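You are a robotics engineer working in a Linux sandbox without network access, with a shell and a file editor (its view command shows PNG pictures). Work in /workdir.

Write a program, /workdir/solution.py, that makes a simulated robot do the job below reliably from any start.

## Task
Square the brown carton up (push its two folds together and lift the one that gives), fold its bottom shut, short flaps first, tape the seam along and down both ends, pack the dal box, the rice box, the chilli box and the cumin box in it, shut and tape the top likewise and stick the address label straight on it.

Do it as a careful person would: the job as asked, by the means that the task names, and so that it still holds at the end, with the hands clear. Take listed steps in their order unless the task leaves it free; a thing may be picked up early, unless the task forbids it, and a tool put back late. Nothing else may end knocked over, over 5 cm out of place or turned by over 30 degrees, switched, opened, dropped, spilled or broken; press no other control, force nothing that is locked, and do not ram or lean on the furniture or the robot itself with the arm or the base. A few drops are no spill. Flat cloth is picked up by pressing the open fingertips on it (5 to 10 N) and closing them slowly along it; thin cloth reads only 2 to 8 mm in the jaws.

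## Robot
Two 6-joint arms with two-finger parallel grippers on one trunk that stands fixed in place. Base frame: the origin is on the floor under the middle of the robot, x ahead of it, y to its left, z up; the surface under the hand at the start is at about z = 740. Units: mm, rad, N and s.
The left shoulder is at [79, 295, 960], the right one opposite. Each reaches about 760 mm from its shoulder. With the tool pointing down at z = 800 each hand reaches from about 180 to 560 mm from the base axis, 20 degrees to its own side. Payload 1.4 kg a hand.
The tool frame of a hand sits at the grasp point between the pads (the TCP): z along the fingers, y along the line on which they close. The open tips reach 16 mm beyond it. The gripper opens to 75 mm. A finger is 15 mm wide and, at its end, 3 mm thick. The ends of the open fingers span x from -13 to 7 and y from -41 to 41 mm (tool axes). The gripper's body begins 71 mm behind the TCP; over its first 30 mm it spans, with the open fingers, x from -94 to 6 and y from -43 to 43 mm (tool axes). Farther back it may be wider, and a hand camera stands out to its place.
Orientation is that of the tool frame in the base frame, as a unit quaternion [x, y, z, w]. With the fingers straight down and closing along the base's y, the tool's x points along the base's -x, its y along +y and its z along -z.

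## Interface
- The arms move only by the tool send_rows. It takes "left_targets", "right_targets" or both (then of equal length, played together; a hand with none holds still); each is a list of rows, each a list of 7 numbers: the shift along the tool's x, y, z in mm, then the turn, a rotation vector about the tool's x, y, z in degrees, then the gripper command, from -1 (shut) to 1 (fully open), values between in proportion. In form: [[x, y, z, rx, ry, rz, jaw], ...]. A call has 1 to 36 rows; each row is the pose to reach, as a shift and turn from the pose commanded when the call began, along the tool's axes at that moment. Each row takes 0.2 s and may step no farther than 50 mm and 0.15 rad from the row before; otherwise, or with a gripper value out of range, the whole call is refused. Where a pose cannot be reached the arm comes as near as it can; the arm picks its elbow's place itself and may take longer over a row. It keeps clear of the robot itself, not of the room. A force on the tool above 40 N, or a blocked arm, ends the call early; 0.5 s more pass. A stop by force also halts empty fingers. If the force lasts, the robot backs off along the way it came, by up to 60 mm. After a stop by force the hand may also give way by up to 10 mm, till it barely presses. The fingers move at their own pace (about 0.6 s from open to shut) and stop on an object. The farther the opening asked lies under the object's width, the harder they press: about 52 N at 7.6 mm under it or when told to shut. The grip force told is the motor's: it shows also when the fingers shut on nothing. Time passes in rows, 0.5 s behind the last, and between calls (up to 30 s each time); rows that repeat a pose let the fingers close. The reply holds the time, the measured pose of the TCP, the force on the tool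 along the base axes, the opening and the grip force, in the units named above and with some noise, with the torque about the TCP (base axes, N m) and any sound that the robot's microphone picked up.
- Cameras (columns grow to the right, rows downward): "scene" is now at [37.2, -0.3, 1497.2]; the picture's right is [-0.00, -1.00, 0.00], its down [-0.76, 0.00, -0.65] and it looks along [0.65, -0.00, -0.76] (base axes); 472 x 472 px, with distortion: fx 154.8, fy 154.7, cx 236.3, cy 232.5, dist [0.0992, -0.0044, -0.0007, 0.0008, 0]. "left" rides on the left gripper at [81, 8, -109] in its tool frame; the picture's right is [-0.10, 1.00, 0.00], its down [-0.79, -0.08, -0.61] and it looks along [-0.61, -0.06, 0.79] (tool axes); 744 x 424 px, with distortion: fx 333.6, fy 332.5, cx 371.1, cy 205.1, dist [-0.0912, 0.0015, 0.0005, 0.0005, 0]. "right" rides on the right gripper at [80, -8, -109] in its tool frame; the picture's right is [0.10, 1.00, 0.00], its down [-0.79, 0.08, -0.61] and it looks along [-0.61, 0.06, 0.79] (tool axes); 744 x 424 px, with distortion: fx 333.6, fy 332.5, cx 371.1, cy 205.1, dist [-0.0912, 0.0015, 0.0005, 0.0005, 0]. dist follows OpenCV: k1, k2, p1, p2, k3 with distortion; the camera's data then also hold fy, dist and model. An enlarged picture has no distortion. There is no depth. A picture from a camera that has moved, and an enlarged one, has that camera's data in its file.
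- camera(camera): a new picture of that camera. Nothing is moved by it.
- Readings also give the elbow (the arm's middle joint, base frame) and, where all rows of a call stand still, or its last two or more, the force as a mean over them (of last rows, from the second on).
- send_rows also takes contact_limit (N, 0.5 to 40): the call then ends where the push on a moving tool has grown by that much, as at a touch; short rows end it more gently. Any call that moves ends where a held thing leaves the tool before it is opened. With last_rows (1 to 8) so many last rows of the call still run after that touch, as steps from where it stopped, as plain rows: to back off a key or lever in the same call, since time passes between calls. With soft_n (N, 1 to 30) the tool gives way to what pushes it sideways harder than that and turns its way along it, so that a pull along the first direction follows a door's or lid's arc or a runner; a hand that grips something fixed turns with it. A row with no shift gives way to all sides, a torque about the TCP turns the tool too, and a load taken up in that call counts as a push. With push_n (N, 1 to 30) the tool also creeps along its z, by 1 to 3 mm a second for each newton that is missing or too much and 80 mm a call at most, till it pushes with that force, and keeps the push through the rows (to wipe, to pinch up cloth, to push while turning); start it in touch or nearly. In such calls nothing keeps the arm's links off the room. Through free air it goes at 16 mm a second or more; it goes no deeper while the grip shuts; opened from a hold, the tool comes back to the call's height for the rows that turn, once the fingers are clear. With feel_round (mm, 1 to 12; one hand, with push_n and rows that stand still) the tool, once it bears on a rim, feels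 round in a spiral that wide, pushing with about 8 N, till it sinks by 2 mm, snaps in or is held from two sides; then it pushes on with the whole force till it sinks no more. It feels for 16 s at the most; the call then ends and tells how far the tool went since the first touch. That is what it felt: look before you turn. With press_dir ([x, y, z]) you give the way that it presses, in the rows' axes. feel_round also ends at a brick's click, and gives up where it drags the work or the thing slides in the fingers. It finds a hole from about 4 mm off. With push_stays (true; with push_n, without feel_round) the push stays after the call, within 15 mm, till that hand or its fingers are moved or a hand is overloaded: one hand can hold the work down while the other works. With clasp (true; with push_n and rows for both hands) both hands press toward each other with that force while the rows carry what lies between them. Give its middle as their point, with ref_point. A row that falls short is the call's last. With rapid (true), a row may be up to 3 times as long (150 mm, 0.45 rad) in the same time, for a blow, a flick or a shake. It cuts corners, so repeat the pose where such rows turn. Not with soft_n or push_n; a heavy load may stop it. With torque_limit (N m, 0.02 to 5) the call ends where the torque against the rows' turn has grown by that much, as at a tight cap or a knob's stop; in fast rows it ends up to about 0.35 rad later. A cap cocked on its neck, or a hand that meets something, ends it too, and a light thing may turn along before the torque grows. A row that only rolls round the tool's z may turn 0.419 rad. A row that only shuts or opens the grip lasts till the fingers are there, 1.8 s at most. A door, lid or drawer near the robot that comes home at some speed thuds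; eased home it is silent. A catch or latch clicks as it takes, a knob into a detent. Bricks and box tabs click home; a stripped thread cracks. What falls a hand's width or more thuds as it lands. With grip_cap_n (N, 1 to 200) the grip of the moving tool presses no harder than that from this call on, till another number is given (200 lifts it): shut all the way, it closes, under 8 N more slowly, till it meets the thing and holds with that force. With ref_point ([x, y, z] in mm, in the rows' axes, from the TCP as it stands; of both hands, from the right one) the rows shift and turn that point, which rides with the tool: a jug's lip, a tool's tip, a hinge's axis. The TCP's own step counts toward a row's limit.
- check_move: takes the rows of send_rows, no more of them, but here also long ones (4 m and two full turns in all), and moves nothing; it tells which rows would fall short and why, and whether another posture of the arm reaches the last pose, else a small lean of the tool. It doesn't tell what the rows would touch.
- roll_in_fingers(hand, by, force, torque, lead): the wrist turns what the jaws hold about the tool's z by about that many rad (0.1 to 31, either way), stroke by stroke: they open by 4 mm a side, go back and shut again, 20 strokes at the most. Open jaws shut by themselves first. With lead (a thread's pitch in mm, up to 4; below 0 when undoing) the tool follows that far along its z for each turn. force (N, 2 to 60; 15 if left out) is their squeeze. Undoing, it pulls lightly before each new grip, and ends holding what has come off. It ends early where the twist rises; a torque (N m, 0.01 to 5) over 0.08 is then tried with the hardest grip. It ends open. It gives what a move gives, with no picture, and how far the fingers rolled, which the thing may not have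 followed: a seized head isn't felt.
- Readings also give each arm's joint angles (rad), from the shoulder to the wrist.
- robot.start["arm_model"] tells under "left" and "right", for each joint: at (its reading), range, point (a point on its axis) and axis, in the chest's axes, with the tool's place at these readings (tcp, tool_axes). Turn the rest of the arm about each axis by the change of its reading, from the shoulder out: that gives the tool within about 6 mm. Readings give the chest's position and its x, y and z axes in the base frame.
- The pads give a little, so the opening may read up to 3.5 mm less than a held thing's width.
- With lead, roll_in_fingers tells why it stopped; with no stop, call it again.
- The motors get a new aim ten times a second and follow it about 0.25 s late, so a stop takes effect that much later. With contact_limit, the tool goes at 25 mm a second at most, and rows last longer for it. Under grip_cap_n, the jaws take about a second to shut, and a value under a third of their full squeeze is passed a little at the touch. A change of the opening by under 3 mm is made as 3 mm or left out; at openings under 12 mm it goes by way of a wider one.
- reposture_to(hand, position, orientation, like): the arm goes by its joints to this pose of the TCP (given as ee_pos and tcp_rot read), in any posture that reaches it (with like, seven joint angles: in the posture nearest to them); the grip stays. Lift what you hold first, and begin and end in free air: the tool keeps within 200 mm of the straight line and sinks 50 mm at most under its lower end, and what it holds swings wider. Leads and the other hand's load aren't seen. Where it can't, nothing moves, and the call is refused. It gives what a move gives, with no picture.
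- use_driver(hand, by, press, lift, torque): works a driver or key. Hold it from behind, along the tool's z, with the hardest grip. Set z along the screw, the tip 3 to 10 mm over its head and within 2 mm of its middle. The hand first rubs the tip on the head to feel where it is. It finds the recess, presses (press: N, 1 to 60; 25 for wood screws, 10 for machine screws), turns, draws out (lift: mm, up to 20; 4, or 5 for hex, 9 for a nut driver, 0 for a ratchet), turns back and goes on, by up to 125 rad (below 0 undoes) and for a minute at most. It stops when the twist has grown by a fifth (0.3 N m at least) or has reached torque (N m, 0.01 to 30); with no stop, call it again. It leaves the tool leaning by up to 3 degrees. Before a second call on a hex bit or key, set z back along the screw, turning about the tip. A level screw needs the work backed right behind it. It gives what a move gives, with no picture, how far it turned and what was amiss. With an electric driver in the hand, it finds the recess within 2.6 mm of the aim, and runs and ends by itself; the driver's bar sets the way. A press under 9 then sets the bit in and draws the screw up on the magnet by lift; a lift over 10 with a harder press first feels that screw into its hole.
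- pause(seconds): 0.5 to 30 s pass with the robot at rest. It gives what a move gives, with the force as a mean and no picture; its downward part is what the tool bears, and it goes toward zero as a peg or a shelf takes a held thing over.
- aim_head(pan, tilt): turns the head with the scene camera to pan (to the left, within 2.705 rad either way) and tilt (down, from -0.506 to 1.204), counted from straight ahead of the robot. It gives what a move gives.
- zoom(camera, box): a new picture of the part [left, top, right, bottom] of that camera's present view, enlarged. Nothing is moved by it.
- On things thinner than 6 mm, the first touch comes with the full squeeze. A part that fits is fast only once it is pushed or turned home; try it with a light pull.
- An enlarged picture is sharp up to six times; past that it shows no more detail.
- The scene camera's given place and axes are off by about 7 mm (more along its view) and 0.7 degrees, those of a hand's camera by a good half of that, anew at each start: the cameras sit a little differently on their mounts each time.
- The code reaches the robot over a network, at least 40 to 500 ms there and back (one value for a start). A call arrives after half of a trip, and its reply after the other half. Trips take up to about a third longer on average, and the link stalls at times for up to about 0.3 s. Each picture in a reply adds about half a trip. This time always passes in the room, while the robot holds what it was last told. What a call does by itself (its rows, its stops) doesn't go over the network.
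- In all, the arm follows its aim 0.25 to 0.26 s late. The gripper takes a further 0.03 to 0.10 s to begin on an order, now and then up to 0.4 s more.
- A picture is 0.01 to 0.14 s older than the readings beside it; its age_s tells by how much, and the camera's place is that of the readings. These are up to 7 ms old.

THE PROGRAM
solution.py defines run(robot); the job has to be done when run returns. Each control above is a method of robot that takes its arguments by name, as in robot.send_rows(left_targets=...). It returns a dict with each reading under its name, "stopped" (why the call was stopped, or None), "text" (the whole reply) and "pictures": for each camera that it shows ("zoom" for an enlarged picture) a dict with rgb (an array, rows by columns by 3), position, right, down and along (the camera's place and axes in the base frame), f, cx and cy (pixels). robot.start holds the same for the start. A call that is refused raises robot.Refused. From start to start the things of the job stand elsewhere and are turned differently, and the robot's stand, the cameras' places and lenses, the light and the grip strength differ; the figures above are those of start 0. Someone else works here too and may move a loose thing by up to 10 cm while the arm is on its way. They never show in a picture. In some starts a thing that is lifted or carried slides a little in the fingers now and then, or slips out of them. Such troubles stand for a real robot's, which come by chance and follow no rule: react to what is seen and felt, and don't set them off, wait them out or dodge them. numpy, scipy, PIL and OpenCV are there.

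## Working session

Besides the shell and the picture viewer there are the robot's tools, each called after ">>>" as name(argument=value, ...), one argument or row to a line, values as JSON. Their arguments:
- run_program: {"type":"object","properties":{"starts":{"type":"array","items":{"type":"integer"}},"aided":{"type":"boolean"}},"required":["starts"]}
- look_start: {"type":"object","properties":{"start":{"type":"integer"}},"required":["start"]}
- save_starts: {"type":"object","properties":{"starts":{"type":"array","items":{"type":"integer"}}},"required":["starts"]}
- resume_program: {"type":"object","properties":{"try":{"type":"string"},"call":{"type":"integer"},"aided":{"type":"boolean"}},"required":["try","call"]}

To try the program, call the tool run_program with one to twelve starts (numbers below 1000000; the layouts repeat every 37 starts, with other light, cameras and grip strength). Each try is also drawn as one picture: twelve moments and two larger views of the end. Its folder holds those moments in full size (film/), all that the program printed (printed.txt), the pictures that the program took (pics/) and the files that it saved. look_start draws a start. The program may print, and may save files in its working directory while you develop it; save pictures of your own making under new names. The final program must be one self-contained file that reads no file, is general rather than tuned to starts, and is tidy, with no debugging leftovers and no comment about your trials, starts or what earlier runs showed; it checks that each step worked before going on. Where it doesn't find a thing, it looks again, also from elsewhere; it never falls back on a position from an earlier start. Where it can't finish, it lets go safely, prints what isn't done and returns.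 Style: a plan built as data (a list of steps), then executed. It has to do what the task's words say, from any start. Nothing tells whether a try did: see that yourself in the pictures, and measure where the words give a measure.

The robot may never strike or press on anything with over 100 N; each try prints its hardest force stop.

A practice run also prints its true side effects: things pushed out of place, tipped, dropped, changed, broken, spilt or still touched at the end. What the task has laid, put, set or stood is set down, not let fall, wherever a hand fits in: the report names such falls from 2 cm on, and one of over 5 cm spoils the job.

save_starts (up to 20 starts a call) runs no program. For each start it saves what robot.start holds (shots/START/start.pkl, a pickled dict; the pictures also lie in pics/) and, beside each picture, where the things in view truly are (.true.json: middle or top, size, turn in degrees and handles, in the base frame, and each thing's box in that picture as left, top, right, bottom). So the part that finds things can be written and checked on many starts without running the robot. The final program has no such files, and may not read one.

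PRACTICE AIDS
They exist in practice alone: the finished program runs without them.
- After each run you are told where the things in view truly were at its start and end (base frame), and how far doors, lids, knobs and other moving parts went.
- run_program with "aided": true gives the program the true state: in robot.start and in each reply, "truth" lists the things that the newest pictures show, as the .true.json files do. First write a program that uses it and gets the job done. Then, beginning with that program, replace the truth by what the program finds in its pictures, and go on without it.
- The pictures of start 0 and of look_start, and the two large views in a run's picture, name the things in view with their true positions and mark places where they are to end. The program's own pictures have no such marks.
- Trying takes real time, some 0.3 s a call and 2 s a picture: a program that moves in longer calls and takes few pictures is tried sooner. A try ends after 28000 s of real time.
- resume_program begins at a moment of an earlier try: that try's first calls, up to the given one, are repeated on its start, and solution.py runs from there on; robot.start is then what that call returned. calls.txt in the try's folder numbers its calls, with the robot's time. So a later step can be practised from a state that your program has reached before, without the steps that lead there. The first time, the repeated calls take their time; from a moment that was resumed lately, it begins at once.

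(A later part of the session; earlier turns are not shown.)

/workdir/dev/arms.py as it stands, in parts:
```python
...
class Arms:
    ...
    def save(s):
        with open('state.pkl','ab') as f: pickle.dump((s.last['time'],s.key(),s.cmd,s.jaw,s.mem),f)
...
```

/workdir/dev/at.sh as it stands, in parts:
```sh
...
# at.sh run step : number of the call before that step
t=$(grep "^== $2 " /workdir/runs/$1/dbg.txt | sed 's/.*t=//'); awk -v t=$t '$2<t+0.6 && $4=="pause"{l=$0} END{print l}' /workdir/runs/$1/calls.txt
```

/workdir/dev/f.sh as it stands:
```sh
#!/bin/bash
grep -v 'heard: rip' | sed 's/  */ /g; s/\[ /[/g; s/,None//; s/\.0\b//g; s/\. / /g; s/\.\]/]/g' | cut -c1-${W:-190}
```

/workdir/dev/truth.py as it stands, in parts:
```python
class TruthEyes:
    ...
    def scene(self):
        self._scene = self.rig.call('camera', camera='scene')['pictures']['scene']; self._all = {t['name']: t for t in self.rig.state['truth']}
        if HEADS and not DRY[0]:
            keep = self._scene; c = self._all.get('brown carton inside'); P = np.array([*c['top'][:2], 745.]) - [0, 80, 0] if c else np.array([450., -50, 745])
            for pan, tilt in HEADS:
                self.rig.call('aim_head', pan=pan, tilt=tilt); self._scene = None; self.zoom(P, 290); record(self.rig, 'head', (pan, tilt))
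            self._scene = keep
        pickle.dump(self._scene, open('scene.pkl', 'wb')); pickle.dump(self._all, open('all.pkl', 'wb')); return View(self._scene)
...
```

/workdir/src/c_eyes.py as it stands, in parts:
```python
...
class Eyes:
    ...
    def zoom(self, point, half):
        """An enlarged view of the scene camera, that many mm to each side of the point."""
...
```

>>> run_program(
  starts=[10,11,12,13,14,15,17,18],
  aided=true,
)

```text
start 10: the program ran to its end; ended at 1176 s after 498 calls; force stops 1, the hardest at 45 N; side effects: kit carton back top is still touched; picture: runs/086_start10/film.png
truly, at the start (base frame, mm): brown carton middle [391.0, -161.0, 742.0], turned -90.0 degrees; dal box middle [274.0, 102.0, 773.0], turned -129.0 degrees; brown carton inside top [347.0, -161.0, 828.0], turned -90.0 degrees; rice box middle [467.0, 220.0, 773.0], turned 117.0 degrees; chilli box middle [407.0, 43.0, 770.0], turned 74.0 degrees; cumin box middle [557.0, 116.0, 770.0], turned 97.0 degrees; address label middle [606.0, -483.0, 815.0], turned -98.0 degrees; brown carton left bottom flap middle [302.0, -125.0, 749.0], turned to 0.0 degrees (shut 90.0, open 0.0); brown carton front bottom flap middle [297.0, -160.0, 742.0], turned to 0.0 degrees (shut 90.0, open 0.0); brown carton left wall middle [392.0, -126.0, 749.0], turned to 2.0 degrees (shut 90.0, open 0.0); brown carton back bottom flap middle [296.0, -330.0, 752.0], turned to 0.0 degrees (shut 90.0, open 0.0); brown carton left top flap middle [481.0, -126.0, 749.0], turned to 0.0 degrees (shut 90.0, open 0.0); brown carton back wall middle [390.0, -331.0, 752.0], turned to 178.0 degrees (shut 90.0, open 0.0); brown carton front top flap middle [485.0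, -162.0, 742.0], turned to 0.0 degrees (shut 90.0, open 0.0); brown carton back top flap middle [484.0, -331.0, 752.0], turned to 0.0 degrees (shut 90.0, open 0.0)
truly, at the end (base frame, mm): brown carton middle [361.0, -33.0, 792.0], turned 86.0 degrees; dal box middle [492.0, 5.0, 780.0], turned -96.0 degrees; rice box middle [424.0, 15.0, 780.0], turned 88.0 degrees; chilli box middle [481.0, -116.0, 777.0], turned 86.0 degrees; cumin box middle [411.0, -100.0, 777.0], turned -92.0 degrees; brown carton back top flap middle [505.0, -42.0, 875.0], turned to 43.2 degrees (shut 90.0, open 0.0); brown carton front top flap middle [395.0, -36.0, 870.0], turned to 51.2 degrees (shut 90.0, open 0.0); brown carton right top flap middle [454.0, 40.0, 841.0], turned to 87.5 degrees (shut 90.0, open 0.0); brown carton left top flap middle [441.0, -117.0, 841.0], turned to 88.0 degrees (shut 90.0, open 0.0); brown carton back wall middle [534.0, -44.0, 792.0], turned to 90.8 degrees (shut 90.0, open 0.0); brown carton right wall middle [457.0, 83.0, 792.0], turned to 89.2 degrees (shut 90.0, open 0.0); brown carton back bottom flap middle [491.0, -41.0, 742.0], turned to 90.0 degrees (shut 90.0, open 0.0); brown carton left wall middle [438.0, -160.0, 792.0], turned to 89.2 degrees (shut 90.0, open 0.0); leaflet middle [737.0, -90.0, 873.0], turned -88.0 degrees
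truly, parts that move: brown carton left bottom flap turns from 90 (shut) to 0 (open) degrees: 0 at the start, 0 to 152 on the way, 89.7 at the end; brown carton front bottom flap turns from 90 (shut) to 0 (open) degrees: 0 at the start, -1.7 to 90.5 on the way, 90 at the end; brown carton left wall turns from 90 (shut) to 0 (open) degrees: 2 at the start, 2 to 135 on the way, 89.2 at the end; brown carton back bottom flap turns from 90 (shut) to 0 (open) degrees: 0 at the start, -1.8 to 90.5 on the way, 90 at the end; brown carton left top flap turns from 90 (shut) to 0 (open) degrees: 0 at the start, 0 to 110.6 on the way, 88 at the end; brown carton back wall turns from 90 (shut) to 0 (open) degrees: 178 at the start, 45 to 178 on the way, 90.8 at the end; brown carton front top flap turns from 90 (shut) to 0 (open) degrees: 0 at the start, -6.9 to 90.3 on the way, 51.2 at the end; brown carton back top flap turns from 90 (shut) to 0 (open) degrees: 0 at the start, -7.7 to 43.3 on the way, 43.2 at the end

start 11: the program ran to its end; ended at 416 s after 193 calls; force stops 1, the hardest at 42 N; side effects: kit carton back bottom is still touched; kit carton front bottom is still touched; kit gun is still touched; picture: runs/086_start11/film.png
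truly, at the start (base frame, mm): brown carton middle [382.0, 115.0, 742.0], turned -90.0 degrees; dal box middle [279.0, 425.0, 773.0], turned -20.0 degrees; brown carton inside top [337.0, 115.0, 828.0], turned -90.0 degrees; rice box middle [567.0, 187.0, 773.0], turned -68.0 degrees; chilli box middle [505.0, 316.0, 770.0], turned -74.0 degrees; cumin box middle [583.0, 342.0, 770.0], turned 98.0 degrees; address label middle [587.0, -245.0, 815.0], turned -90.0 degrees; brown carton back bottom flap middle [288.0, -55.0, 752.0], turned to 0.0 degrees (shut 90.0, open 0.0); brown carton front bottom flap middle [288.0, 115.0, 742.0], turned to 0.0 degrees (shut 90.0, open 0.0); brown carton back wall middle [382.0, -55.0, 752.0], turned to 178.0 degrees (shut 90.0, open 0.0); brown carton left bottom flap middle [292.0, 150.0, 749.0], turned to 0.0 degrees (shut 90.0, open 0.0); brown carton left wall middle [382.0, 150.0, 749.0], turned to 2.0 degrees (shut 90.0, open 0.0); brown carton back top flap middle [476.0, -55.0, 752.0], turned to 0.0 degrees (shut 90.0, open 0.0); brown carton front top flap middle [476.0, 115.0, 742.0], turned to 0.0 degrees (shut 90.0, open 0.0); brown carton left top flap middle [472.0, 150.0, 749.0], turned to 0.0 degrees (shut 90.0, open 0.0); red tape gun middle [391.0, -361.0, 769.0], turned 10.0 degrees
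truly, at the end (base frame, mm): brown carton middle [397.0, 97.0, 876.0], turned -105.0 degrees; dal box middle [279.0, 425.0, 773.0], turned -20.0 degrees; brown carton inside top [481.0, 75.0, 921.0], turned -105.0 degrees; rice box middle [404.0, 455.0, 773.0], turned -91.0 degrees; chilli box middle [498.0, 433.0, 770.0], turned 0.0 degrees; cumin box middle [583.0, 342.0, 770.0], turned 98.0 degrees; address label middle [587.0, -245.0, 815.0], turned -90.0 degrees; brown carton left bottom flap middle [499.0, 148.0, 922.0], turned to 91.8 degrees (shut 90.0, open 0.0); brown carton front bottom flap middle [438.0, 86.0, 936.0], turned to 78.1 degrees (shut 90.0, open 0.0); brown carton back bottom flap middle [525.0, 56.0, 946.0], turned to 63.7 degrees (shut 90.0, open 0.0); red tape gun middle [346.0, -117.0, 793.0], turned 112.0 degrees; brown carton left wall middle [511.0, 189.0, 876.0], turned to 87.7 degrees (shut 90.0, open 0.0); brown carton back wall middle [563.0, 46.0, 876.0], turned to 92.3 degrees (shut 90.0, open 0.0); brown carton right top flap middle [448.0, -46.0, 787.0], turned to 0.4 degrees (shut 90.0, open 0.0); brown carton right bottom flap middle [461.0, -5.0, 922.0], turned to 91.6 degrees (shut 90.0, open 0.0); brown carton right wall middle [448.0, -46.0, 876.0], turned to 87.7 degrees (shut 90.0, open 0.0)
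truly, parts that move: brown carton back bottom flap turns from 90 (shut) to 0 (open) degrees: 0 at the start, -1.5 to 90.3 on the way, 63.7 at the end; brown carton front bottom flap turns from 90 (shut) to 0 (open) degrees: 0 at the start, -1.5 to 90.3 on the way, 78.1 at the end; brown carton back wall turns from 90 (shut) to 0 (open) degrees: 178 at the start, 45 to 178 on the way, 92.3 at the end; brown carton left bottom flap turns from 90 (shut) to 0 (open) degrees: 0 at the start, 0 to 151.1 on the way, 91.8 at the end; brown carton left wall turns from 90 (shut) to 0 (open) degrees: 2 at the start, 2 to 135 on the way, 87.7 at the end; brown carton back top flap turns from 90 (shut) to 0 (open) degrees: 0 at the start, -5 to 6.5 on the way, 4.8 at the end; brown carton front top flap turns from 90 (shut) to 0 (open) degrees: 0 at the start, -3.4 to 11.4 on the way, -3.4 at the end; brown carton left top flap turns from 90 (shut) to 0 (open) degrees: 0 at the start, 0 to 0.1 on the way, 0.1 at the end

start 12: the program ran to its end; ended at 659 s after 283 calls; force stops 0; side effects: kit carton back bottom is still touched; kit carton front bottom is still touched; picture: runs/086_start12/film.png
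truly, at the start (base frame, mm): brown carton middle [379.0, -32.0, 742.0], turned -85.0 degrees; dal box middle [372.0, 301.0, 773.0], turned 47.0 degrees; brown carton inside top [335.0, -36.0, 828.0], turned -85.0 degrees; rice box middle [541.0, 344.0, 773.0], turned 143.0 degrees; chilli box middle [516.0, 163.0, 770.0], turned 87.0 degrees; cumin box middle [664.0, 269.0, 770.0], turned -35.0 degrees; address label middle [658.0, -371.0, 815.0], turned -91.0 degrees; brown carton left bottom flap middle [286.0, -6.0, 749.0], turned to 0.0 degrees (shut 90.0, open 0.0); brown carton front bottom flap middle [286.0, -41.0, 742.0], turned to 0.0 degrees (shut 90.0, open 0.0); brown carton left wall middle [376.0, 3.0, 749.0], turned to 2.0 degrees (shut 90.0, open 0.0); brown carton back bottom flap middle [301.0, -210.0, 752.0], turned to 0.0 degrees (shut 90.0, open 0.0); brown carton back wall middle [394.0, -202.0, 752.0], turned to 178.0 degrees (shut 90.0, open 0.0); brown carton left top flap middle [465.0, 11.0, 749.0], turned to 0.0 degrees (shut 90.0, open 0.0); brown carton front top flap middle [473.0, -24.0, 742.0], turned to 0.0 degrees (shut 90.0, open 0.0); brown carton back top flap middle [488.0, -193.0, 752.0], turned to 0.0 degrees (shut 90.0, open 0.0)
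truly, at the end (base frame, mm): brown carton middle [380.0, 91.0, 876.0], turned -85.0 degrees; dal box middle [279.0, 402.0, 773.0], turned 92.0 degrees; brown carton inside top [466.0, 99.0, 921.0], turned -85.0 degrees; rice box middle [404.0, 417.0, 773.0], turned -178.0 degrees; chilli box middle [524.0, 418.0, 770.0], turned -178.0 degrees; cumin box middle [664.0, 269.0, 770.0], turned -35.0 degrees; address label middle [658.0, -371.0, 815.0], turned -91.0 degrees; brown carton front bottom flap middle [423.0, 95.0, 927.0], turned to 90.2 degrees (shut 90.0, open 0.0); brown carton back bottom flap middle [510.0, 99.0, 927.0], turned to 90.3 degrees (shut 90.0, open 0.0); brown carton right bottom flap middle [475.0, 19.0, 920.0], turned to 94.1 degrees (shut 90.0, open 0.0); brown carton left bottom flap middle [458.0, 175.0, 922.0], turned to 92.2 degrees (shut 90.0, open 0.0); brown carton back wall middle [553.0, 103.0, 876.0], turned to 91.5 degrees (shut 90.0, open 0.0); brown carton right wall middle [478.0, -24.0, 876.0], turned to 88.5 degrees (shut 90.0, open 0.0); brown carton left wall middle [455.0, 218.0, 876.0], turned to 88.5 degrees (shut 90.0, open 0.0); brown carton front top flap middle [379.0, 91.0, 783.0], turned to -0.7 degrees (shut 90.0, open 0.0); brown carton back top flap middle [552.0, 103.0, 783.0], turned to 1.4 degrees (shut 90.0, open 0.0)
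truly, parts that move: brown carton left bottom flap turns from 90 (shut) to 0 (open) degrees: 0 at the start, 0 to 151.7 on the way, 92.2 at the end; brown carton front bottom flap turns from 90 (shut) to 0 (open) degrees: 0 at the start, -1.5 to 90.4 on the way, 90.2 at the end; brown carton left wall turns from 90 (shut) to 0 (open) degrees: 2 at the start, 2 to 135 on the way, 88.5 at the end; brown carton back bottom flap turns from 90 (shut) to 0 (open) degrees: 0 at the start, -1.5 to 90.4 on the way, 90.3 at the end; brown carton back wall turns from 90 (shut) to 0 (open) degrees: 178 at the start, 45 to 178 on the way, 91.5 at the end; brown carton left top flap turns from 90 (shut) to 0 (open) degrees: 0 at the start, 0 to 0 on the way, -0 at the end; brown carton front top flap turns from 90 (shut) to 0 (open) degrees: 0 at the start, -9.3 to 7.2 on the way, -0.7 at the end; brown carton back top flap turns from 90 (shut) to 0 (open) degrees: 0 at the start, -1.9 to 8.1 on the way, 1.4 at the end

start 13: the program ran to its end; ended at 874 s after 406 calls; force stops 0; side effects: kit rice on the floor; kit cumin on the floor; kit carton front bottom is still touched; picture: runs/086_start13/film.png
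truly, at the start (base frame, mm): brown carton middle [325.0, -120.0, 742.0], turned -84.0 degrees; dal box middle [245.0, 145.0, 773.0], turned -52.0 degrees; brown carton inside top [281.0, -124.0, 828.0], turned -84.0 degrees; rice box middle [417.0, 166.0, 773.0], turned -124.0 degrees; chilli box middle [527.0, 24.0, 770.0], turned -130.0 degrees; cumin box middle [512.0, 305.0, 770.0], turned -153.0 degrees; address label middle [612.0, -475.0, 815.0], turned -94.0 degrees; brown carton back wall middle [343.0, -288.0, 752.0], turned to 178.0 degrees (shut 90.0, open 0.0); brown carton back bottom flap middle [250.0, -299.0, 752.0], turned to 0.0 degrees (shut 90.0, open 0.0); brown carton back top flap middle [437.0, -278.0, 752.0], turned to 0.0 degrees (shut 90.0, open 0.0); brown carton left wall middle [321.0, -85.0, 749.0], turned to 2.0 degrees (shut 90.0, open 0.0); brown carton front bottom flap middle [232.0, -130.0, 742.0], turned to 0.0 degrees (shut 90.0, open 0.0); brown carton front top flap middle [418.0, -109.0, 742.0], turned to 0.0 degrees (shut 90.0, open 0.0); brown carton left bottom flap middle [232.0, -94.0, 749.0], turned to 0.0 degrees (shut 90.0, open 0.0); brown carton left top flap middle [411.0, -75.0, 749.0], turned to 0.0 degrees (shut 90.0, open 0.0); red tape gun middle [383.0, -585.0, 769.0], turned 3.0 degrees
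truly, at the end (base frame, mm): brown carton middle [489.0, 295.0, 876.0], turned -96.0 degrees; dal box middle [298.0, 376.0, 773.0], turned 5.0 degrees; brown carton inside top [576.0, 286.0, 919.0], turned -96.0 degrees; rice box middle [480.0, 484.0, 25.0], turned 59.0 degrees; chilli box middle [273.0, 257.0, 770.0], turned -89.0 degrees; address label middle [612.0, -475.0, 815.0], turned -94.0 degrees; brown carton left bottom flap middle [582.0, 361.0, 920.0], turned to 91.1 degrees (shut 90.0, open 0.0); brown carton left wall middle [587.0, 404.0, 874.0], turned to 87.7 degrees (shut 90.0, open 0.0); brown carton back bottom flap middle [619.0, 275.0, 924.0], turned to 89.6 degrees (shut 90.0, open 0.0); brown carton front bottom flap middle [533.0, 290.0, 926.0], turned to 90.3 degrees (shut 90.0, open 0.0); brown carton back wall middle [661.0, 271.0, 872.0], turned to 92.3 degrees (shut 90.0, open 0.0); brown carton left top flap middle [585.0, 403.0, 784.0], turned to 1.4 degrees (shut 90.0, open 0.0); brown carton right bottom flap middle [570.0, 204.0, 919.0], turned to 92.2 degrees (shut 90.0, open 0.0); brown carton front top flap middle [485.0, 295.0, 783.0], turned to -3.2 degrees (shut 90.0, open 0.0); brown carton right wall middle [563.0, 162.0, 874.0], turned to 87.7 degrees (shut 90.0, open 0.0); brown carton right top flap middle [561.0, 161.0, 784.0], turned to -1.2 degrees (shut 90.0, open 0.0)
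truly, parts that move: brown carton back wall turns from 90 (shut) to 0 (open) degrees: 178 at the start, 45 to 178 on the way, 92.3 at the end; brown carton back bottom flap turns from 90 (shut) to 0 (open) degrees: 0 at the start, -1.5 to 90.4 on the way, 89.6 at the end; brown carton back top flap turns from 90 (shut) to 0 (open) degrees: 0 at the start, 0 to 17.7 on the way, 17.5 at the end; brown carton left wall turns from 90 (shut) to 0 (open) degrees: 2 at the start, 2 to 135 on the way, 87.7 at the end; brown carton front bottom flap turns from 90 (shut) to 0 (open) degrees: 0 at the start, -1.5 to 90.3 on the way, 90.3 at the end; brown carton front top flap turns from 90 (shut) to 0 (open) degrees: 0 at the start, -5.9 to 1.6 on the way, -3.2 at the end; brown carton left bottom flap turns from 90 (shut) to 0 (open) degrees: 0 at the start, 0 to 147.8 on the way, 91.1 at the end; brown carton left top flap turns from 90 (shut) to 0 (open) degrees: 0 at the start, 0 to 2.7 on the way, 1.4 at the end

start 14: the program ran to its end; ended at 575 s after 264 calls; force stops 0; side effects: kit carton back bottom is still touched; kit carton front bottom is still touched; picture: runs/086_start14/film.png
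truly, at the start (base frame, mm): brown carton middle [358.0, 38.0, 742.0], turned -65.0 degrees; dal box middle [290.0, 228.0, 773.0], turned -170.0 degrees; brown carton inside top [317.0, 19.0, 828.0], turned -65.0 degrees; rice box middle [460.0, 296.0, 773.0], turned 19.0 degrees; chilli box middle [627.0, 94.0, 770.0], turned -13.0 degrees; cumin box middle [638.0, 249.0, 770.0], turned -118.0 degrees; address label middle [689.0, -373.0, 815.0], turned -74.0 degrees; brown carton front bottom flap middle [273.0, -2.0, 742.0], turned to 0.0 degrees (shut 90.0, open 0.0); brown carton left bottom flap middle [261.0, 32.0, 749.0], turned to 0.0 degrees (shut 90.0, open 0.0); brown carton back bottom flap middle [345.0, -156.0, 752.0], turned to 0.0 degrees (shut 90.0, open 0.0); brown carton left wall middle [343.0, 70.0, 749.0], turned to 2.0 degrees (shut 90.0, open 0.0); brown carton back wall middle [430.0, -116.0, 752.0], turned to 178.0 degrees (shut 90.0, open 0.0); brown carton left top flap middle [424.0, 108.0, 749.0], turned to 0.0 degrees (shut 90.0, open 0.0); brown carton front top flap middle [443.0, 78.0, 742.0], turned to 0.0 degrees (shut 90.0, open 0.0); brown carton back top flap middle [515.0, -76.0, 752.0], turned to 0.0 degrees (shut 90.0, open 0.0)
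truly, at the end (base frame, mm): brown carton middle [362.0, 94.0, 876.0], turned -77.0 degrees; dal box middle [598.0, 371.0, 773.0], turned 87.0 degrees; brown carton inside top [446.0, 114.0, 921.0], turned -77.0 degrees; rice box middle [276.0, 437.0, 773.0], turned 88.0 degrees; chilli box middle [375.0, 443.0, 770.0], turned -3.0 degrees; cumin box middle [500.0, 440.0, 770.0], turned -3.0 degrees; address label middle [689.0, -373.0, 815.0], turned -74.0 degrees; brown carton left bottom flap middle [428.0, 190.0, 922.0], turned to 92.3 degrees (shut 90.0, open 0.0); brown carton front bottom flap middle [404.0, 104.0, 927.0], turned to 90.3 degrees (shut 90.0, open 0.0); brown carton left wall middle [419.0, 232.0, 876.0], turned to 89.2 degrees (shut 90.0, open 0.0); brown carton back bottom flap middle [489.0, 122.0, 927.0], turned to 90.3 degrees (shut 90.0, open 0.0); brown carton back wall middle [532.0, 132.0, 876.0], turned to 90.8 degrees (shut 90.0, open 0.0); brown carton right bottom flap middle [465.0, 37.0, 921.0], turned to 92.8 degrees (shut 90.0, open 0.0); brown carton left top flap middle [419.0, 232.0, 787.0], turned to 0.0 degrees (shut 90.0, open 0.0); brown carton front top flap middle [361.0, 94.0, 783.0], turned to -1.3 degrees (shut 90.0, open 0.0); brown carton back top flap middle [530.0, 132.0, 783.0], turned to 1.4 degrees (shut 90.0, open 0.0)
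truly, parts that move: brown carton front bottom flap turns from 90 (shut) to 0 (open) degrees: 0 at the start, -1.5 to 90.4 on the way, 90.3 at the end; brown carton left bottom flap turns from 90 (shut) to 0 (open) degrees: 0 at the start, 0 to 151.6 on the way, 92.3 at the end; brown carton back bottom flap turns from 90 (shut) to 0 (open) degrees: 0 at the start, -1.5 to 90.4 on the way, 90.3 at the end; brown carton left wall turns from 90 (shut) to 0 (open) degrees: 2 at the start, 2 to 135 on the way, 89.2 at the end; brown carton back wall turns from 90 (shut) to 0 (open) degrees: 178 at the start, 45 to 178 on the way, 90.8 at the end; brown carton left top flap turns from 90 (shut) to 0 (open) degrees: 0 at the start, 0 to 0 on the way, 0 at the end; brown carton front top flap turns from 90 (shut) to 0 (open) degrees: 0 at the start, -3 to 3.1 on the way, -1.3 at the end; brown carton back top flap turns from 90 (shut) to 0 (open) degrees: 0 at the start, -0.1 to 1.7 on the way, 1.4 at the end

start 15: the program ran to its end; ended at 812 s after 377 calls; force stops 1, the hardest at 46 N; side effects: kit carton back bottom is still touched; kit gun is still touched; picture: runs/086_start15/film.png
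truly, at the start (base frame, mm): dal box middle [427.0, 452.0, 773.0], turned -58.0 degrees; brown carton inside top [422.0, 110.0, 828.0], turned -97.0 degrees; rice box middle [607.0, 303.0, 773.0], turned 112.0 degrees; chilli box middle [427.0, 333.0, 770.0], turned -61.0 degrees; cumin box middle [582.0, 441.0, 770.0], turned 34.0 degrees; address label middle [652.0, -219.0, 815.0], turned -98.0 degrees; brown carton back bottom flap middle [352.0, -52.0, 752.0], turned to 0.0 degrees (shut 90.0, open 0.0); brown carton left bottom flap middle [382.0, 151.0, 749.0], turned to 0.0 degrees (shut 90.0, open 0.0); brown carton front bottom flap middle [373.0, 116.0, 742.0], turned to 0.0 degrees (shut 90.0, open 0.0); brown carton back wall middle [445.0, -64.0, 752.0], turned to 178.0 degrees (shut 90.0, open 0.0); brown carton left wall middle [471.0, 139.0, 749.0], turned to 2.0 degrees (shut 90.0, open 0.0); brown carton back top flap middle [538.0, -76.0, 752.0], turned to 0.0 degrees (shut 90.0, open 0.0); brown carton left top flap middle [560.0, 128.0, 749.0], turned to 0.0 degrees (shut 90.0, open 0.0); red tape gun middle [428.0, -274.0, 769.0], turned 14.0 degrees; brown carton front top flap middle [559.0, 92.0, 742.0], turned to 0.0 degrees (shut 90.0, open 0.0)
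truly, at the end (base frame, mm): brown carton middle [275.0, 383.0, 876.0], turned -89.0 degrees; dal box middle [404.0, 562.0, 773.0], turned -75.0 degrees; brown carton inside top [361.0, 385.0, 921.0], turned -89.0 degrees; rice box middle [607.0, 303.0, 773.0], turned 112.0 degrees; chilli box middle [316.0, 533.0, 770.0], turned -3.0 degrees; cumin box middle [582.0, 441.0, 770.0], turned 34.0 degrees; address label middle [653.0, -219.0, 815.0], turned -99.0 degrees; brown carton left bottom flap middle [358.0, 461.0, 922.0], turned to 91.0 degrees (shut 90.0, open 0.0); red tape gun middle [487.0, -287.0, 769.0], turned 54.0 degrees; brown carton left wall middle [359.0, 504.0, 876.0], turned to 87.7 degrees (shut 90.0, open 0.0); brown carton back bottom flap middle [405.0, 380.0, 927.0], turned to 90.3 degrees (shut 90.0, open 0.0); brown carton back wall middle [448.0, 381.0, 876.0], turned to 92.3 degrees (shut 90.0, open 0.0); brown carton left top flap middle [359.0, 503.0, 786.0], turned to 1.3 degrees (shut 90.0, open 0.0); brown carton front bottom flap middle [318.0, 384.0, 927.0], turned to 90.0 degrees (shut 90.0, open 0.0); brown carton back top flap middle [444.0, 381.0, 783.0], turned to 5.5 degrees (shut 90.0, open 0.0); brown carton right bottom flap middle [365.0, 303.0, 921.0], turned to 93.3 degrees (shut 90.0, open 0.0)
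truly, parts that move: brown carton back bottom flap turns from 90 (shut) to 0 (open) degrees: 0 at the start, -1.5 to 90.4 on the way, 90.3 at the end; brown carton left bottom flap turns from 90 (shut) to 0 (open) degrees: 0 at the start, 0 to 148.9 on the way, 91 at the end; brown carton front bottom flap turns from 90 (shut) to 0 (open) degrees: 0 at the start, -1.5 to 90.3 on the way, 90 at the end; brown carton back wall turns from 90 (shut) to 0 (open) degrees: 178 at the start, 45 to 178 on the way, 92.3 at the end; brown carton left wall turns from 90 (shut) to 0 (open) degrees: 2 at the start, 2 to 135 on the way, 87.7 at the end; brown carton back top flap turns from 90 (shut) to 0 (open) degrees: 0 at the start, -0.8 to 17.5 on the way, 5.5 at the end; brown carton left top flap turns from 90 (shut) to 0 (open) degrees: 0 at the start, 0 to 2.7 on the way, 1.3 at the end; brown carton front top flap turns from 90 (shut) to 0 (open) degrees: 0 at the start, -3.4 to 4.2 on the way, -0.5 at the end

start 17: the program ran to its end; ended at 2082 s after 887 calls; force stops 0; side effects: none; picture: runs/086_start17/film.png
truly, at the start (base frame, mm): dal box middle [352.0, 357.0, 773.0], turned 149.0 degrees; brown carton inside top [457.0, 147.0, 828.0], turned -117.0 degrees; rice box middle [372.0, 510.0, 773.0], turned 170.0 degrees; chilli box middle [477.0, 361.0, 770.0], turned 113.0 degrees; cumin box middle [631.0, 359.0, 770.0], turned -28.0 degrees; address label middle [674.0, -233.0, 815.0], turned -88.0 degrees; brown carton back bottom flap middle [336.0, 18.0, 752.0], turned to 0.0 degrees (shut 90.0, open 0.0); brown carton right bottom flap middle [323.0, -15.0, 745.0], turned to -0.0 degrees (shut 90.0, open 0.0); brown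 carton back wall middle [419.0, -25.0, 752.0], turned to 178.0 degrees (shut 90.0, open 0.0); brown carton front bottom flap middle [413.0, 169.0, 742.0], turned to 0.0 degrees (shut 90.0, open 0.0); brown carton back top flap middle [503.0, -67.0, 752.0], turned to 0.0 degrees (shut 90.0, open 0.0); brown carton left bottom flap middle [433.0, 199.0, 749.0], turned to 0.0 degrees (shut 90.0, open 0.0); brown carton left wall middle [513.0, 158.0, 749.0], turned to 2.0 degrees (shut 90.0, open 0.0); brown carton front top flap middle [580.0, 84.0, 742.0], turned to 0.0 degrees (shut 90.0, open 0.0); brown carton left top flap middle [593.0, 117.0, 749.0], turned to 0.0 degrees (shut 90.0, open 0.0)
truly, at the end (base frame, mm): cumin box middle [423.0, 373.0, 777.0], turned 110.0 degrees; address label middle [370.0, 273.0, 845.0], turned 17.0 degrees; brown carton left top flap middle [393.0, 366.0, 839.0], turned to 90.0 degrees (shut 90.0, open 0.0); brown carton left wall middle [379.0, 407.0, 792.0], turned to 88.7 degrees (shut 90.0, open 0.0); brown carton back top flap middle [375.0, 276.0, 843.0], turned to 90.2 degrees (shut 90.0, open 0.0); brown carton front top flap middle [457.0, 306.0, 843.0], turned to 90.2 degrees (shut 90.0, open 0.0); brown carton back wall middle [334.0, 263.0, 792.0], turned to 91.3 degrees (shut 90.0, open 0.0); red tape gun middle [473.0, -354.0, 769.0], turned -3.0 degrees; brown carton back bottom flap middle [375.0, 276.0, 742.0], turned to 90.0 degrees (shut 90.0, open 0.0); brown carton right top flap middle [440.0, 216.0, 839.0], turned to 90.0 degrees (shut 90.0, open 0.0)
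truly, parts that move: brown carton back bottom flap turns from 90 (shut) to 0 (open) degrees: 0 at the start, -2 to 90.4 on the way, 90 at the end; brown carton right bottom flap turns from 90 (shut) to 0 (open) degrees: -0 at the start, -0 to 152.7 on the way, 89.7 at the end; brown carton back wall turns from 90 (shut) to 0 (open) degrees: 178 at the start, 45 to 178 on the way, 91.3 at the end; brown carton front bottom flap turns from 90 (shut) to 0 (open) degrees: 0 at the start, -2.3 to 90.4 on the way, 90 at the end; brown carton back top flap turns from 90 (shut) to 0 (open) degrees: 0 at the start, -2.3 to 90.3 on the way, 90.2 at the end; brown carton left bottom flap turns from 90 (shut) to 0 (open) degrees: 0 at the start, 0 to 150.7 on the way, 89.7 at the end; brown carton left wall turns from 90 (shut) to 0 (open) degrees: 2 at the start, 2 to 135 on the way, 88.7 at the end; brown carton front top flap turns from 90 (shut) to 0 (open) degrees: 0 at the start, -1.6 to 90.3 on the way, 90.2 at the end

start 18: the program ran to its end; ended at 879 s after 394 calls; force stops 1, the hardest at 43 N; side effects: kit carton back top is still touched; picture: runs/086_start18/film.png
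truly, at the start (base frame, mm): brown carton middle [408.0, 61.0, 742.0], turned -87.0 degrees; dal box middle [427.0, 249.0, 773.0], turned -174.0 degrees; brown carton inside top [364.0, 59.0, 828.0], turned -87.0 degrees; rice box middle [649.0, 213.0, 773.0], turned -96.0 degrees; chilli box middle [471.0, 382.0, 770.0], turned 121.0 degrees; cumin box middle [594.0, 399.0, 770.0], turned 55.0 degrees; address label middle [765.0, -303.0, 815.0], turned -96.0 degrees; brown carton front bottom flap middle [315.0, 56.0, 742.0], turned to 0.0 degrees (shut 90.0, open 0.0); brown carton back bottom flap middle [324.0, -114.0, 752.0], turned to 0.0 degrees (shut 90.0, open 0.0); brown carton left bottom flap middle [316.0, 91.0, 749.0], turned to 0.0 degrees (shut 90.0, open 0.0); brown carton back wall middle [418.0, -108.0, 752.0], turned to 178.0 degrees (shut 90.0, open 0.0); brown carton left wall middle [406.0, 96.0, 749.0], turned to 2.0 degrees (shut 90.0, open 0.0); brown carton front top flap middle [502.0, 67.0, 742.0], turned to 0.0 degrees (shut 90.0, open 0.0); brown carton back top flap middle [512.0, -103.0, 752.0], turned to 0.0 degrees (shut 90.0, open 0.0); brown carton left top flap middle [496.0, 102.0, 749.0], turned to 0.0 degrees (shut 90.0, open 0.0)
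truly, at the end (base frame, mm): brown carton middle [362.0, 4.0, 792.0], turned 86.0 degrees; dal box middle [497.0, 56.0, 780.0], turned 83.0 degrees; rice box middle [423.0, 60.0, 780.0], turned -96.0 degrees; chilli box middle [480.0, -70.0, 777.0], turned 85.0 degrees; cumin box middle [410.0, -66.0, 777.0], turned -95.0 degrees; address label middle [765.0, -303.0, 815.0], turned -96.0 degrees; brown carton back top flap middle [502.0, -5.0, 870.0], turned to 51.0 degrees (shut 90.0, open 0.0); brown carton front top flap middle [395.0, 2.0, 870.0], turned to 51.0 degrees (shut 90.0, open 0.0); brown carton right top flap middle [454.0, 77.0, 841.0], turned to 87.6 degrees (shut 90.0, open 0.0); brown carton left top flap middle [443.0, -80.0, 841.0], turned to 87.5 degrees (shut 90.0, open 0.0); brown carton back wall middle [535.0, -7.0, 792.0], turned to 90.3 degrees (shut 90.0, open 0.0); brown carton right wall middle [457.0, 120.0, 792.0], turned to 89.7 degrees (shut 90.0, open 0.0); brown carton back bottom flap middle [492.0, -4.0, 742.0], turned to 90.0 degrees (shut 90.0, open 0.0); brown carton left wall middle [440.0, -123.0, 792.0], turned to 89.7 degrees (shut 90.0, open 0.0); leaflet middle [848.0, 58.0, 873.0], turned -87.0 degrees
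truly, parts that move: brown carton front bottom flap turns from 90 (shut) to 0 (open) degrees: 0 at the start, -2.7 to 90.5 on the way, 90 at the end; brown carton back bottom flap turns from 90 (shut) to 0 (open) degrees: 0 at the start, -2.2 to 90.5 on the way, 90 at the end; brown carton left bottom flap turns from 90 (shut) to 0 (open) degrees: 0 at the start, 0 to 152.1 on the way, 89.7 at the end; brown carton back wall turns from 90 (shut) to 0 (open) degrees: 178 at the start, 45 to 178 on the way, 90.3 at the end; brown carton left wall turns from 90 (shut) to 0 (open) degrees: 2 at the start, 2 to 135 on the way, 89.7 at the end; brown carton front top flap turns from 90 (shut) to 0 (open) degrees: 0 at the start, -1.7 to 90.3 on the way, 51 at the end; brown carton back top flap turns from 90 (shut) to 0 (open) degrees: 0 at the start, -1.5 to 51.1 on the way, 51 at the end; brown carton left top flap turns from 90 (shut) to 0 (open) degrees: 0 at the start, -1.5 to 103.4 on the way, 87.5 at the end
```

```bash
cd /workdir; for s in 10 18; do echo "--- $s"; cat runs/086_start$s/dbg.txt | W=210 dev/f.sh | tail -9; done
```

```text
--- 10
slid t=1131 l tip[435 48 831] e[11 -11 18] F[0 -1 3] g0 | r tip[481 51 854] e[0 -3 2] F[-3 -2 2] g0 C:([365,-6,792],86,90) ltf:84.6 rtf:106.5
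bridge t=1136 l tip[435 49 831] e[10 -10 17] F[0 0 3] g0 | r tip[478 56 828] e[52 44 105] F[-2 -4 22] g0 C:([365,-6,792],86,90) ltf:96 rtf:106.9
== 17 fold the long flaps of the top call 487 t=1140
near 10 t=1146 l tip[384 9 917] e[-17 -8 -12] F[-5 0 0] g0 | r tip[476 55 826] e[65 43 105] F[0 -3 21] g0 C:([365,-6,792],86,90) ltf:96.2 rtf:106.9 ftf:11.9
near 45 t=1148 l tip[419 6 897] e[-1 -20 22] F[-5 -1 4] g0 | r tip[476 55 827] e[69 43 106] F[0 -4 22] g0 C:([365,-6,792],86,90) ltf:96.2 rtf:106.9 ftf:46.1
near 70 t=1150 l tip[424 5 889] e[9 -23 57] F[-14 9 20] g0 | r tip[476 55 826] e[69 42 105] F[3 -4 20] g0 C:([365,-6,792],86,90) ltf:96.4 rtf:107 ftf:51
long t=1167 l tip[434 -4 848] e[42 -34 53] F[0 0 10] g0 | r tip[561 -49 893] e[8 -16 2] F[4 -4 0] g0 C:([364,-44,792],84,90) btf:3.1
 ## 1176 stops so far: 1, the hardest at 45 N stopped in row 24 (right hand): t
un_path>.Trouble: a move ended early: stopped in row 24 (right hand): the force on the tool passed its limit at 45 N (the readings are from after the stop); the commanded pose is now the measured one 
--- 18
slid t=834 l tip[430 93 833] e[13 -10 17] F[0 -2 4] g0 | r tip[475 99 855] e[3 -4 4] F[-1 -2 0] g0 i:([448,32,748],89) ltf:81.9 rtf:106.5
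bridge t=839 l tip[429 93 832] e[13 -10 17] F[-1 -2 4] g0 | r tip[471 101 823] e[52 47 110] F[0 -4 20] g0 i:([448,32,748],89) ltf:99.4 rtf:106.9
== 17 fold the long flaps of the top call 383 t=844
near 10 t=849 l tip[376 51 918] e[-18 -9 -12] F[-5 0 0] g0 | r tip[469 101 821] e[66 46 109] F[1 -4 20] g0 i:([448,32,748],89) ltf:99.6 rtf:106.9 ftf:12.7
near 45 t=851 l tip[411 50 898] e[-3 -19 20] F[-4 -2 5] g0 | r tip[470 101 822] e[69 46 110] F[1 -5 20] g0 i:([448,32,748],89) ltf:99.5 rtf:106.9 ftf:47.1
near 70 t=853 l tip[414 49 887] e[7 -22 51] F[-16 10 22] g0 | r tip[470 101 821] e[70 46 110] F[5 -4 19] g0 i:([448,32,748],89) ltf:99.9 rtf:107 ftf:50.6
long t=870 l tip[421 35 850] e[37 -37 51] F[-2 0 12] g0 | r tip[551 13 887] e[2 -6 -3] F[2 0 -1] g0 i:([448,-2,748],86)
 ## 879 stops so far: 1, the hardest at 43 N stopped in row 26 (right hand): t
un_path>.Trouble: a move ended early: stopped in row 26 (right hand): the force on the tool passed its limit at 43 N (the readings are from after the stop); the commanded pose is now the measured one 
```

```bash
cd /workdir && cat > dev/ends.py <<'EOF'
import sys
from PIL import Image
ims=[]
for r in sys.argv[2:]:
    im=Image.open('runs/%s/film.png'%r); w,h=im.size
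    if sys.argv[1]=='hand': ims.append(im.crop((640,h-385,w,h-15)))
    else: ims.append(im.crop((220,h-300,420,h-140)).resize((500,400),Image.LANCZOS))
W=sum(i.width for i in ims); o=Image.new('RGB',(W,max(i.height for i in ims))); x=0
for i in ims: o.paste(i,(x,0)); x+=i.width
o.save('v/a.png')
EOF
python3 -c "
from PIL import Image
import glob
ims=[]
for s in (10,18):
    ims.append(Image.open(sorted(glob.glob('runs/086_start%d/pics/*zoom.png'%s))[-1]))
    ims.append(Image.open(sorted(glob.glob('runs/086_start%d/pics/*scene.png'%s))[-1]).crop((180,170,320,310)).resize((472,472),Image.LANCZOS))
o=Image.new('RGB',(944,944))
for k,i in enumerate(ims): o.paste(i.resize((472,472)),(k%2*472,k//2*472))
o.save('v/a.png')"; grep -n "leant\|stops so far" runs/086_start18/dbg.txt | cut -c1-200; tail -8 runs/086_start18/calls.txt | tr '\n' ';'
```

```text
102:  ## 879 stops so far: 1, the hardest at 43 N stopped in row 26 (right hand): t
387 853.2 s send_rows;388 861.0 s send_rows;389 864.1 s send_rows;390 867.9 s send_rows;391 869.9 s send_rows;392 873.5 s send_rows;393 879.3 s send_rows;394 879.3 s camera;
```

View /workdir/v/a.png

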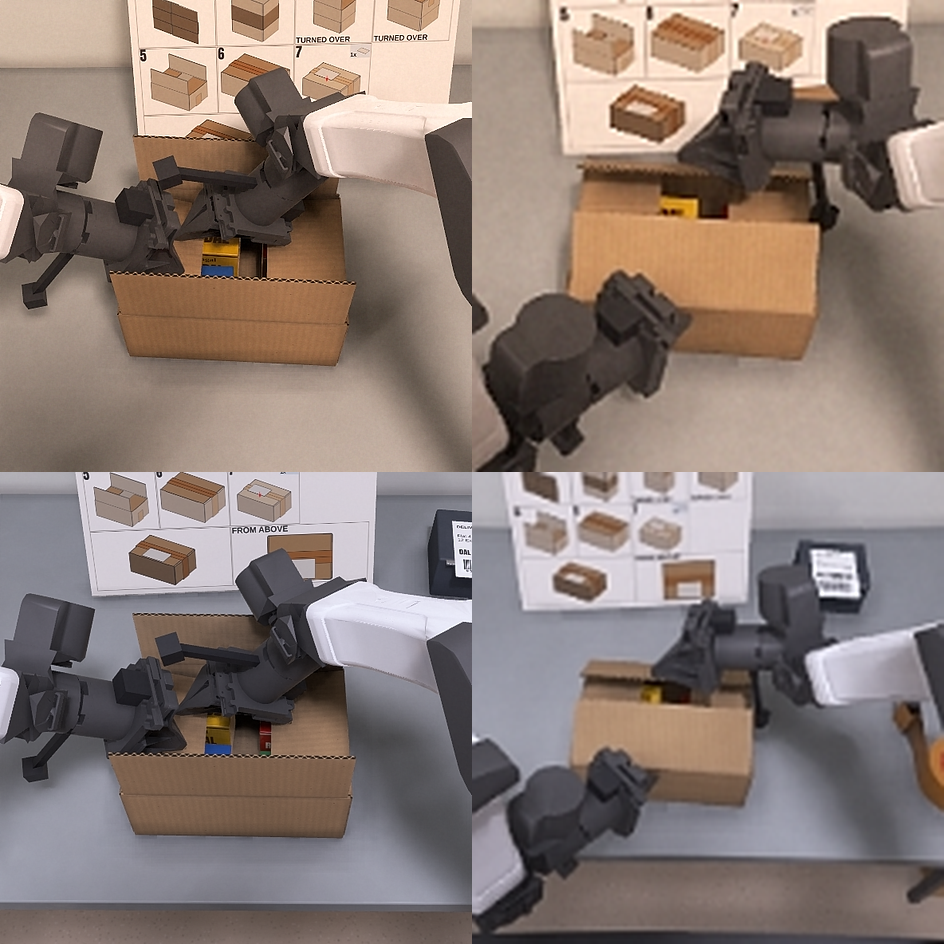

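```bash
cd /workdir && for s in 11 12 14; do echo "--- $s"; cat runs/086_start$s/dbg.txt | sed 's/ftf:[-0-9.]* *//; s/btf:[-0-9.]* *//; s/lw:8[0-9.]* //' | W=200 dev/f.sh | tail -12; done
```

```text
--- 11
 ## 388 right hand out of reach, approached as far as the arm can: row 1 (row 1: the arm would meet the other arm; short by 6 mm and 0 rad)
 ## 388 right hand out of reach, approached as far as the arm can: row 1 (row 1: the arm would meet the other arm; short by 5 mm and 0 rad)
 ## 391 right hand out of reach, approached as far as the arm can: row 2 (row 2: the arm can't take that pose from this posture; short by 7 mm and 0.07 rad)
 ## 398 right hand out of reach, approached as far as the arm can: row 14 (row 14: the arm would meet the other arm; short by 3 mm and 0 rad) the right forearm leant on something, up to 6 N
 ## 399 the right forearm leant on something, up to 4 N
top t=401 l tip[481 115 938] e[33 -31 66] F[-3 -5 13] g70 | r tip[381 115 977] e[-132 290 -140] F[-1 2 -4] g22 i:([446,40,921],-112) bbf:80.6
 roller true [79 -206] 797 err [-11 -7 -16]
 ## 403 right hand out of reach, approached as far as the arm can: row 4 (row 4: the arm would meet the other arm; short by 6 mm and 0 rad)
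mid t=406 l tip[483 114 939] e[35 -32 67] F[2 -5 13] g70 | r tip[392 124 984] e[-189 215 -131] F[-7 6 2] g22 i:([449,39,921],-112) bbf:78.3 
 roller true [98 -204] 807 err [-6 -5 -17]
 ## 415 stops so far: 1, the hardest at 42 N stopped in row 19 (right hand): t
un_path>.Trouble: a move ended early: stopped in row 19 (right hand): the force on the tool passed its limit at 42 N (the readings are from after the stop); the commanded pose is now the measured one 
--- 12
 moved carton [462 13 92] [466 93 95]
bare [-104 110] t=601 l tip[468 81 941] e[-1 2 -4] F[0 0 1] g70 i:([466,99,921],-85) lbf:92.2 rbf:94.1
 moved tape gun [360 -500 -114] [609 -722 92]
 ?eye tape gun None hand12 rise 0 [634 -780 91] err [-59 21 0]
 !! reach right 8 12 [451 -614 796] [-42 81 14 85 90 46] 0 ['park_gun:1191', 'bring_gun:1182', 'take_gun:1141']
 ?eye tape gun None hand4 rise 26 [578 -634 44] err [88 -32 -47]
 !! reach right 0 14 [465 -616 800] [-42 79 17 81 89 52] 0.1 ['park_gun:1191', 'bring_gun:1182', 'take_gun:1145']
 search 0 775 right
 search 1 775 right
 search 2 775 right
 search 3 775 right
; shape = getattr(self, '_shape', None) if what == 'carton' else None File "solution.py", line 618, in find raise Trouble('cannot find the ' + what) <run_path>.Trouble: cannot find the tape gun 
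--- 14
 !! reach right 27 33 [502 -159 962] [8 52 36 97 48 -98] -8.7 ['tape:1482', 'taped_end:701', 'swing:239']
 ## 538 right hand out of reach, approached as far as the arm can: row 25 (row 25: joint 4 at its end (1 is at the shoulder); short by 10 mm and 0.052 rad)
 !! reach right 2 3 [502 -159 962] [8 52 36 97 48 -98] -8.7 ['run:1726', 'tape:1482', 'taped_end:704']
 ## 540 right hand out of reach, approached as far as the arm can: row 1 (row 1: joint 4 at its end (1 is at the shoulder); short by 30 mm and 0 rad)
 !! reach right 0 29 [504 -180 966] [6 50 40 94 50 -94] -6.4 ['taped_end:705', 'rest:250', 'swing:239']
 !! resync right [-102 21 55]
bare [-102 110] t=547 l tip[426 159 934] e[-1 3 -4] F[0 0 1] g70 i:([446,114,921],-77) lbf:92.3 rbf:92.8
 search 0 775 right
 search 1 775 right
 search 2 775 right
 search 3 775 right
; shape = getattr(self, '_shape', None) if what == 'carton' else None File "solution.py", line 618, in find raise Trouble('cannot find the ' + what) <run_path>.Trouble: cannot find the tape gun 
```

```bash
cd /workdir && f() { sed 's/ftf:[-0-9.]* *//; s/btf:[-0-9.]* *//; s/lw:8[0-9.]* //; s/right hand out of reach, approached as far as the arm can/OOR/' | W=170 dev/f.sh; }; echo "--- 11"; sed -n '/^== 7 /,$p' runs/086_start11/dbg.txt | f | head -16;  for s in 12 14; do echo "--- $s"; awk '/^== /{b=""} {b=b"\n"$0} END{print b}' runs/086_start$s/dbg.txt | f | head -18; done
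```

```text
--- 11
== 7 tape one end and half the seam of the bottom call 152 t=342
 !! reach right 12 17 [335 120 1137] [75 44 32 89 171 108] -0.6 ['tape:1477', 'roll_tape:1498', 'fly:931']
 ## 370 OOR: row 15 (row 15: the arm would meet the other arm; short by 15 mm and 0.052 rad)
 !! reach right 2 4 [318 207 1019] [79 67 14 86 169 116] 0 ['tape:1477', 'roll_tape:1499', 'fly:931']
 ## 372 OOR: row 3 (row 3: the arm would meet the other arm; short by 7 mm and 0.017 rad) the right forearm leant on something, up to 5 N
 !! reach right 7 9 [365 179 1031] [74 67 14 86 173 116] 0 ['tape:1477', 'roll_tape:1500', 'roll:938']
 ## 372 OOR: row 1 (row 1: the arm would meet the other arm; short by 7 mm and 0.017 rad)
side t=372 l tip[474 91 932] e[24 -38 91] F[-1 -2 20] g70 | r tip[338 153 1030] e[-43 -21 0] F[-1 2 -2] g22 i:([443,41,921],-112) 
 roller true [173 -214] 859 err [1 -7 -23]
 !! reach right 10 21 [327 87 1140] [75 39 39 94 172 105] -6 ['tape:1477', 'roll_tape:1502', 'fly:931']
 ## 374 OOR: row 3 (row 3: the arm would meet the other arm; short by 10 mm and 0.017 rad)
 ## 375 OOR: row 1 (row 1: the arm would meet the other arm; short by 27 mm and 0 rad)
 ## 377 OOR: row 1 (row 1: the arm would meet the other arm; short by 4 mm and 0.017 rad)
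wall t=380 l tip[442 95 932] e[18 -36 82] F[0 0 19] g70 | r tip[308 173 1011] e[-111 252 -130] F[-1 2 -4] g22 i:([444,41,921],-112) fbf:87.3
 roller true [160 -276] 840 err [-1 -7 -24]
wall t=385 l tip[442 95 932] e[18 -36 82] F[-1 0 20] g70 | r tip[355 148 1065] e[-89 241 -147] F[0 2 -3] g22 i:([444,41,921],-112) fbf:87.1
--- 12

== 7 tape one end and half the seam of the bottom call 154 t=371
side t=408 l tip[462 68 930] e[62 -36 101] F[0 0 20] g70 | r tip[366 -34 1132] e[-3 -5 -2] F[-3 0 3] g22 i:([477,20,919],-88) lbf:92.3 rbf:94.1 
 roller true [-17 -109] 934 err [15 -7 0]
wall t=421 l tip[472 64 932] e[63 -34 102] F[-1 0 18] g70 | r tip[494 -138 1072] e[3 -32 -54] F[0 -4 -3] g22 i:([461,19,921],-88) lbf:92.3 rbf:94.1 
 roller true [-138 26] 871 err [18 -11 -2]
wall t=425 l tip[472 64 932] e[63 -34 102] F[0 0 19] g70 | r tip[497 -136 1119] e[5 -28 -69] F[0 -5 -5] g22 i:([461,19,921],-88) lbf:92.3 rbf:94.1 
 roller true [-139 22] 917 err [17 -12 -3]
top t=435 l tip[474 78 935] e[42 -26 78] F[0 -1 15] g70 | r tip[497 -112 1141] e[1 2 24] F[-1 -1 1] g22 i:([461,19,921],-88) lbf:92.3 rbf:94.1 
 roller true [-116 20] 941 err [14 -5 1]
mid t=442 l tip[474 79 935] e[41 -26 78] F[1 0 14] g70 | r tip[497 26 1142] e[2 -6 23] F[-2 -2 2] g22 i:([461,19,921],-88) lbf:92.3 rbf:94.1 
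 roller true [12 28] 942 err [17 -7 1]
bare [-110 110] t=486 l tip[474 79 935] e[41 -25 78] F[0 0 14] g70 i:([461,19,921],-88) lbf:92.3 rbf:94.1 
side t=524 l tip[462 68 930] e[63 -36 102] F[1 -1 20] g70 | r tip[366 -29 1111] e[-5 1 -23] F[-4 -1 -4] g22 i:([474,20,920],-88) lbf:92.2 rbf:94.1 
 roller true [-24 -117] 907 err [13 -5 -4]
wall t=536 l tip[461 63 932] e[63 -35 101] F[-1 0 19] g70 | r tip[487 -139 1072] e[4 -33 -52] F[0 -5 -4] g22 i:([461,19,921],-88) lbf:92.2 rbf:94.1 
 roller true [-140 17] 866 err [15 -12 -6]
wall t=540 l tip[461 63 932] e[63 -35 101] F[-1 0 19] g70 | r tip[489 -138 1121] e[6 -30 -64] F[-1 -4 -4] g22 i:([461,20,921],-88) lbf:92.2 rbf:94.1 
--- 14

== 7 tape one end and half the seam of the bottom call 166 t=381
side t=414 l tip[438 70 926] e[57 -37 97] F[0 0 20] g70 | r tip[357 -30 1112] e[-5 0 -23] F[-3 0 -3] g22 i:([456,21,921],-86) lbf:92.3 rbf:92.8 
 roller true [-36 -115] 901 err [8 -19 -11]
wall t=426 l tip[436 65 927] e[56 -36 95] F[0 -1 19] g70 | r tip[482 -129 1071] e[4 -27 -48] F[1 -5 -1] g22 i:([451,21,921],-86) lbf:92.3 rbf:92.8
 roller true [-139 -0] 858 err [-1 -23 -15]
wall t=430 l tip[436 65 927] e[56 -36 95] F[0 0 20] g70 | r tip[485 -127 1121] e[4 -24 -60] F[-1 -6 -5] g22 i:([451,21,921],-86) lbf:92.3 rbf:92.8
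 roller true [-139 1] 907 err [1 -23 -16]
 ## 442 heard: snap
top t=445 l tip[440 91 930] e[34 -25 70] F[1 0 15] g70 | r tip[486 -93 1082] e[-5 -2 -32] F[-1 -1 -4] g22 i:([450,21,921],-86) lbf:92.3 rbf:92.9
 roller true [-140 -34] 880 err [-1 -21 -8]
mid t=453 l tip[439 91 930] e[33 -24 70] F[1 0 16] g70 | r tip[512 38 1075] e[2 -34 -39] F[-1 -7 -4] g22 i:([448,113,921],-77) lbf:92.3 rbf:92.8 
 roller true [-142 -21] 879 err [5 -27 -5]
 moved carton [451 16 94] [445 111 103]
 !! reach right 27 33 [501 -158 962] [8 51 38 95 48 -97] -7.4 ['tape:1482', 'taped_end:701', 'swing:239']
 ## 487 OOR: row 26 (row 26: joint 4 at its end (1 is at the shoulder); short by 21 mm and 0.087 rad)
 !! reach right 2 3 [501 -158 962] [8 51 38 95 48 -97] -7.4 ['run:1726', 'tape:1482', 'taped_end:704']
 ## 488 OOR: row 1 (row 1: joint 4 at its end (1 is at the shoulder); short by 30 mm and 0 rad)
```

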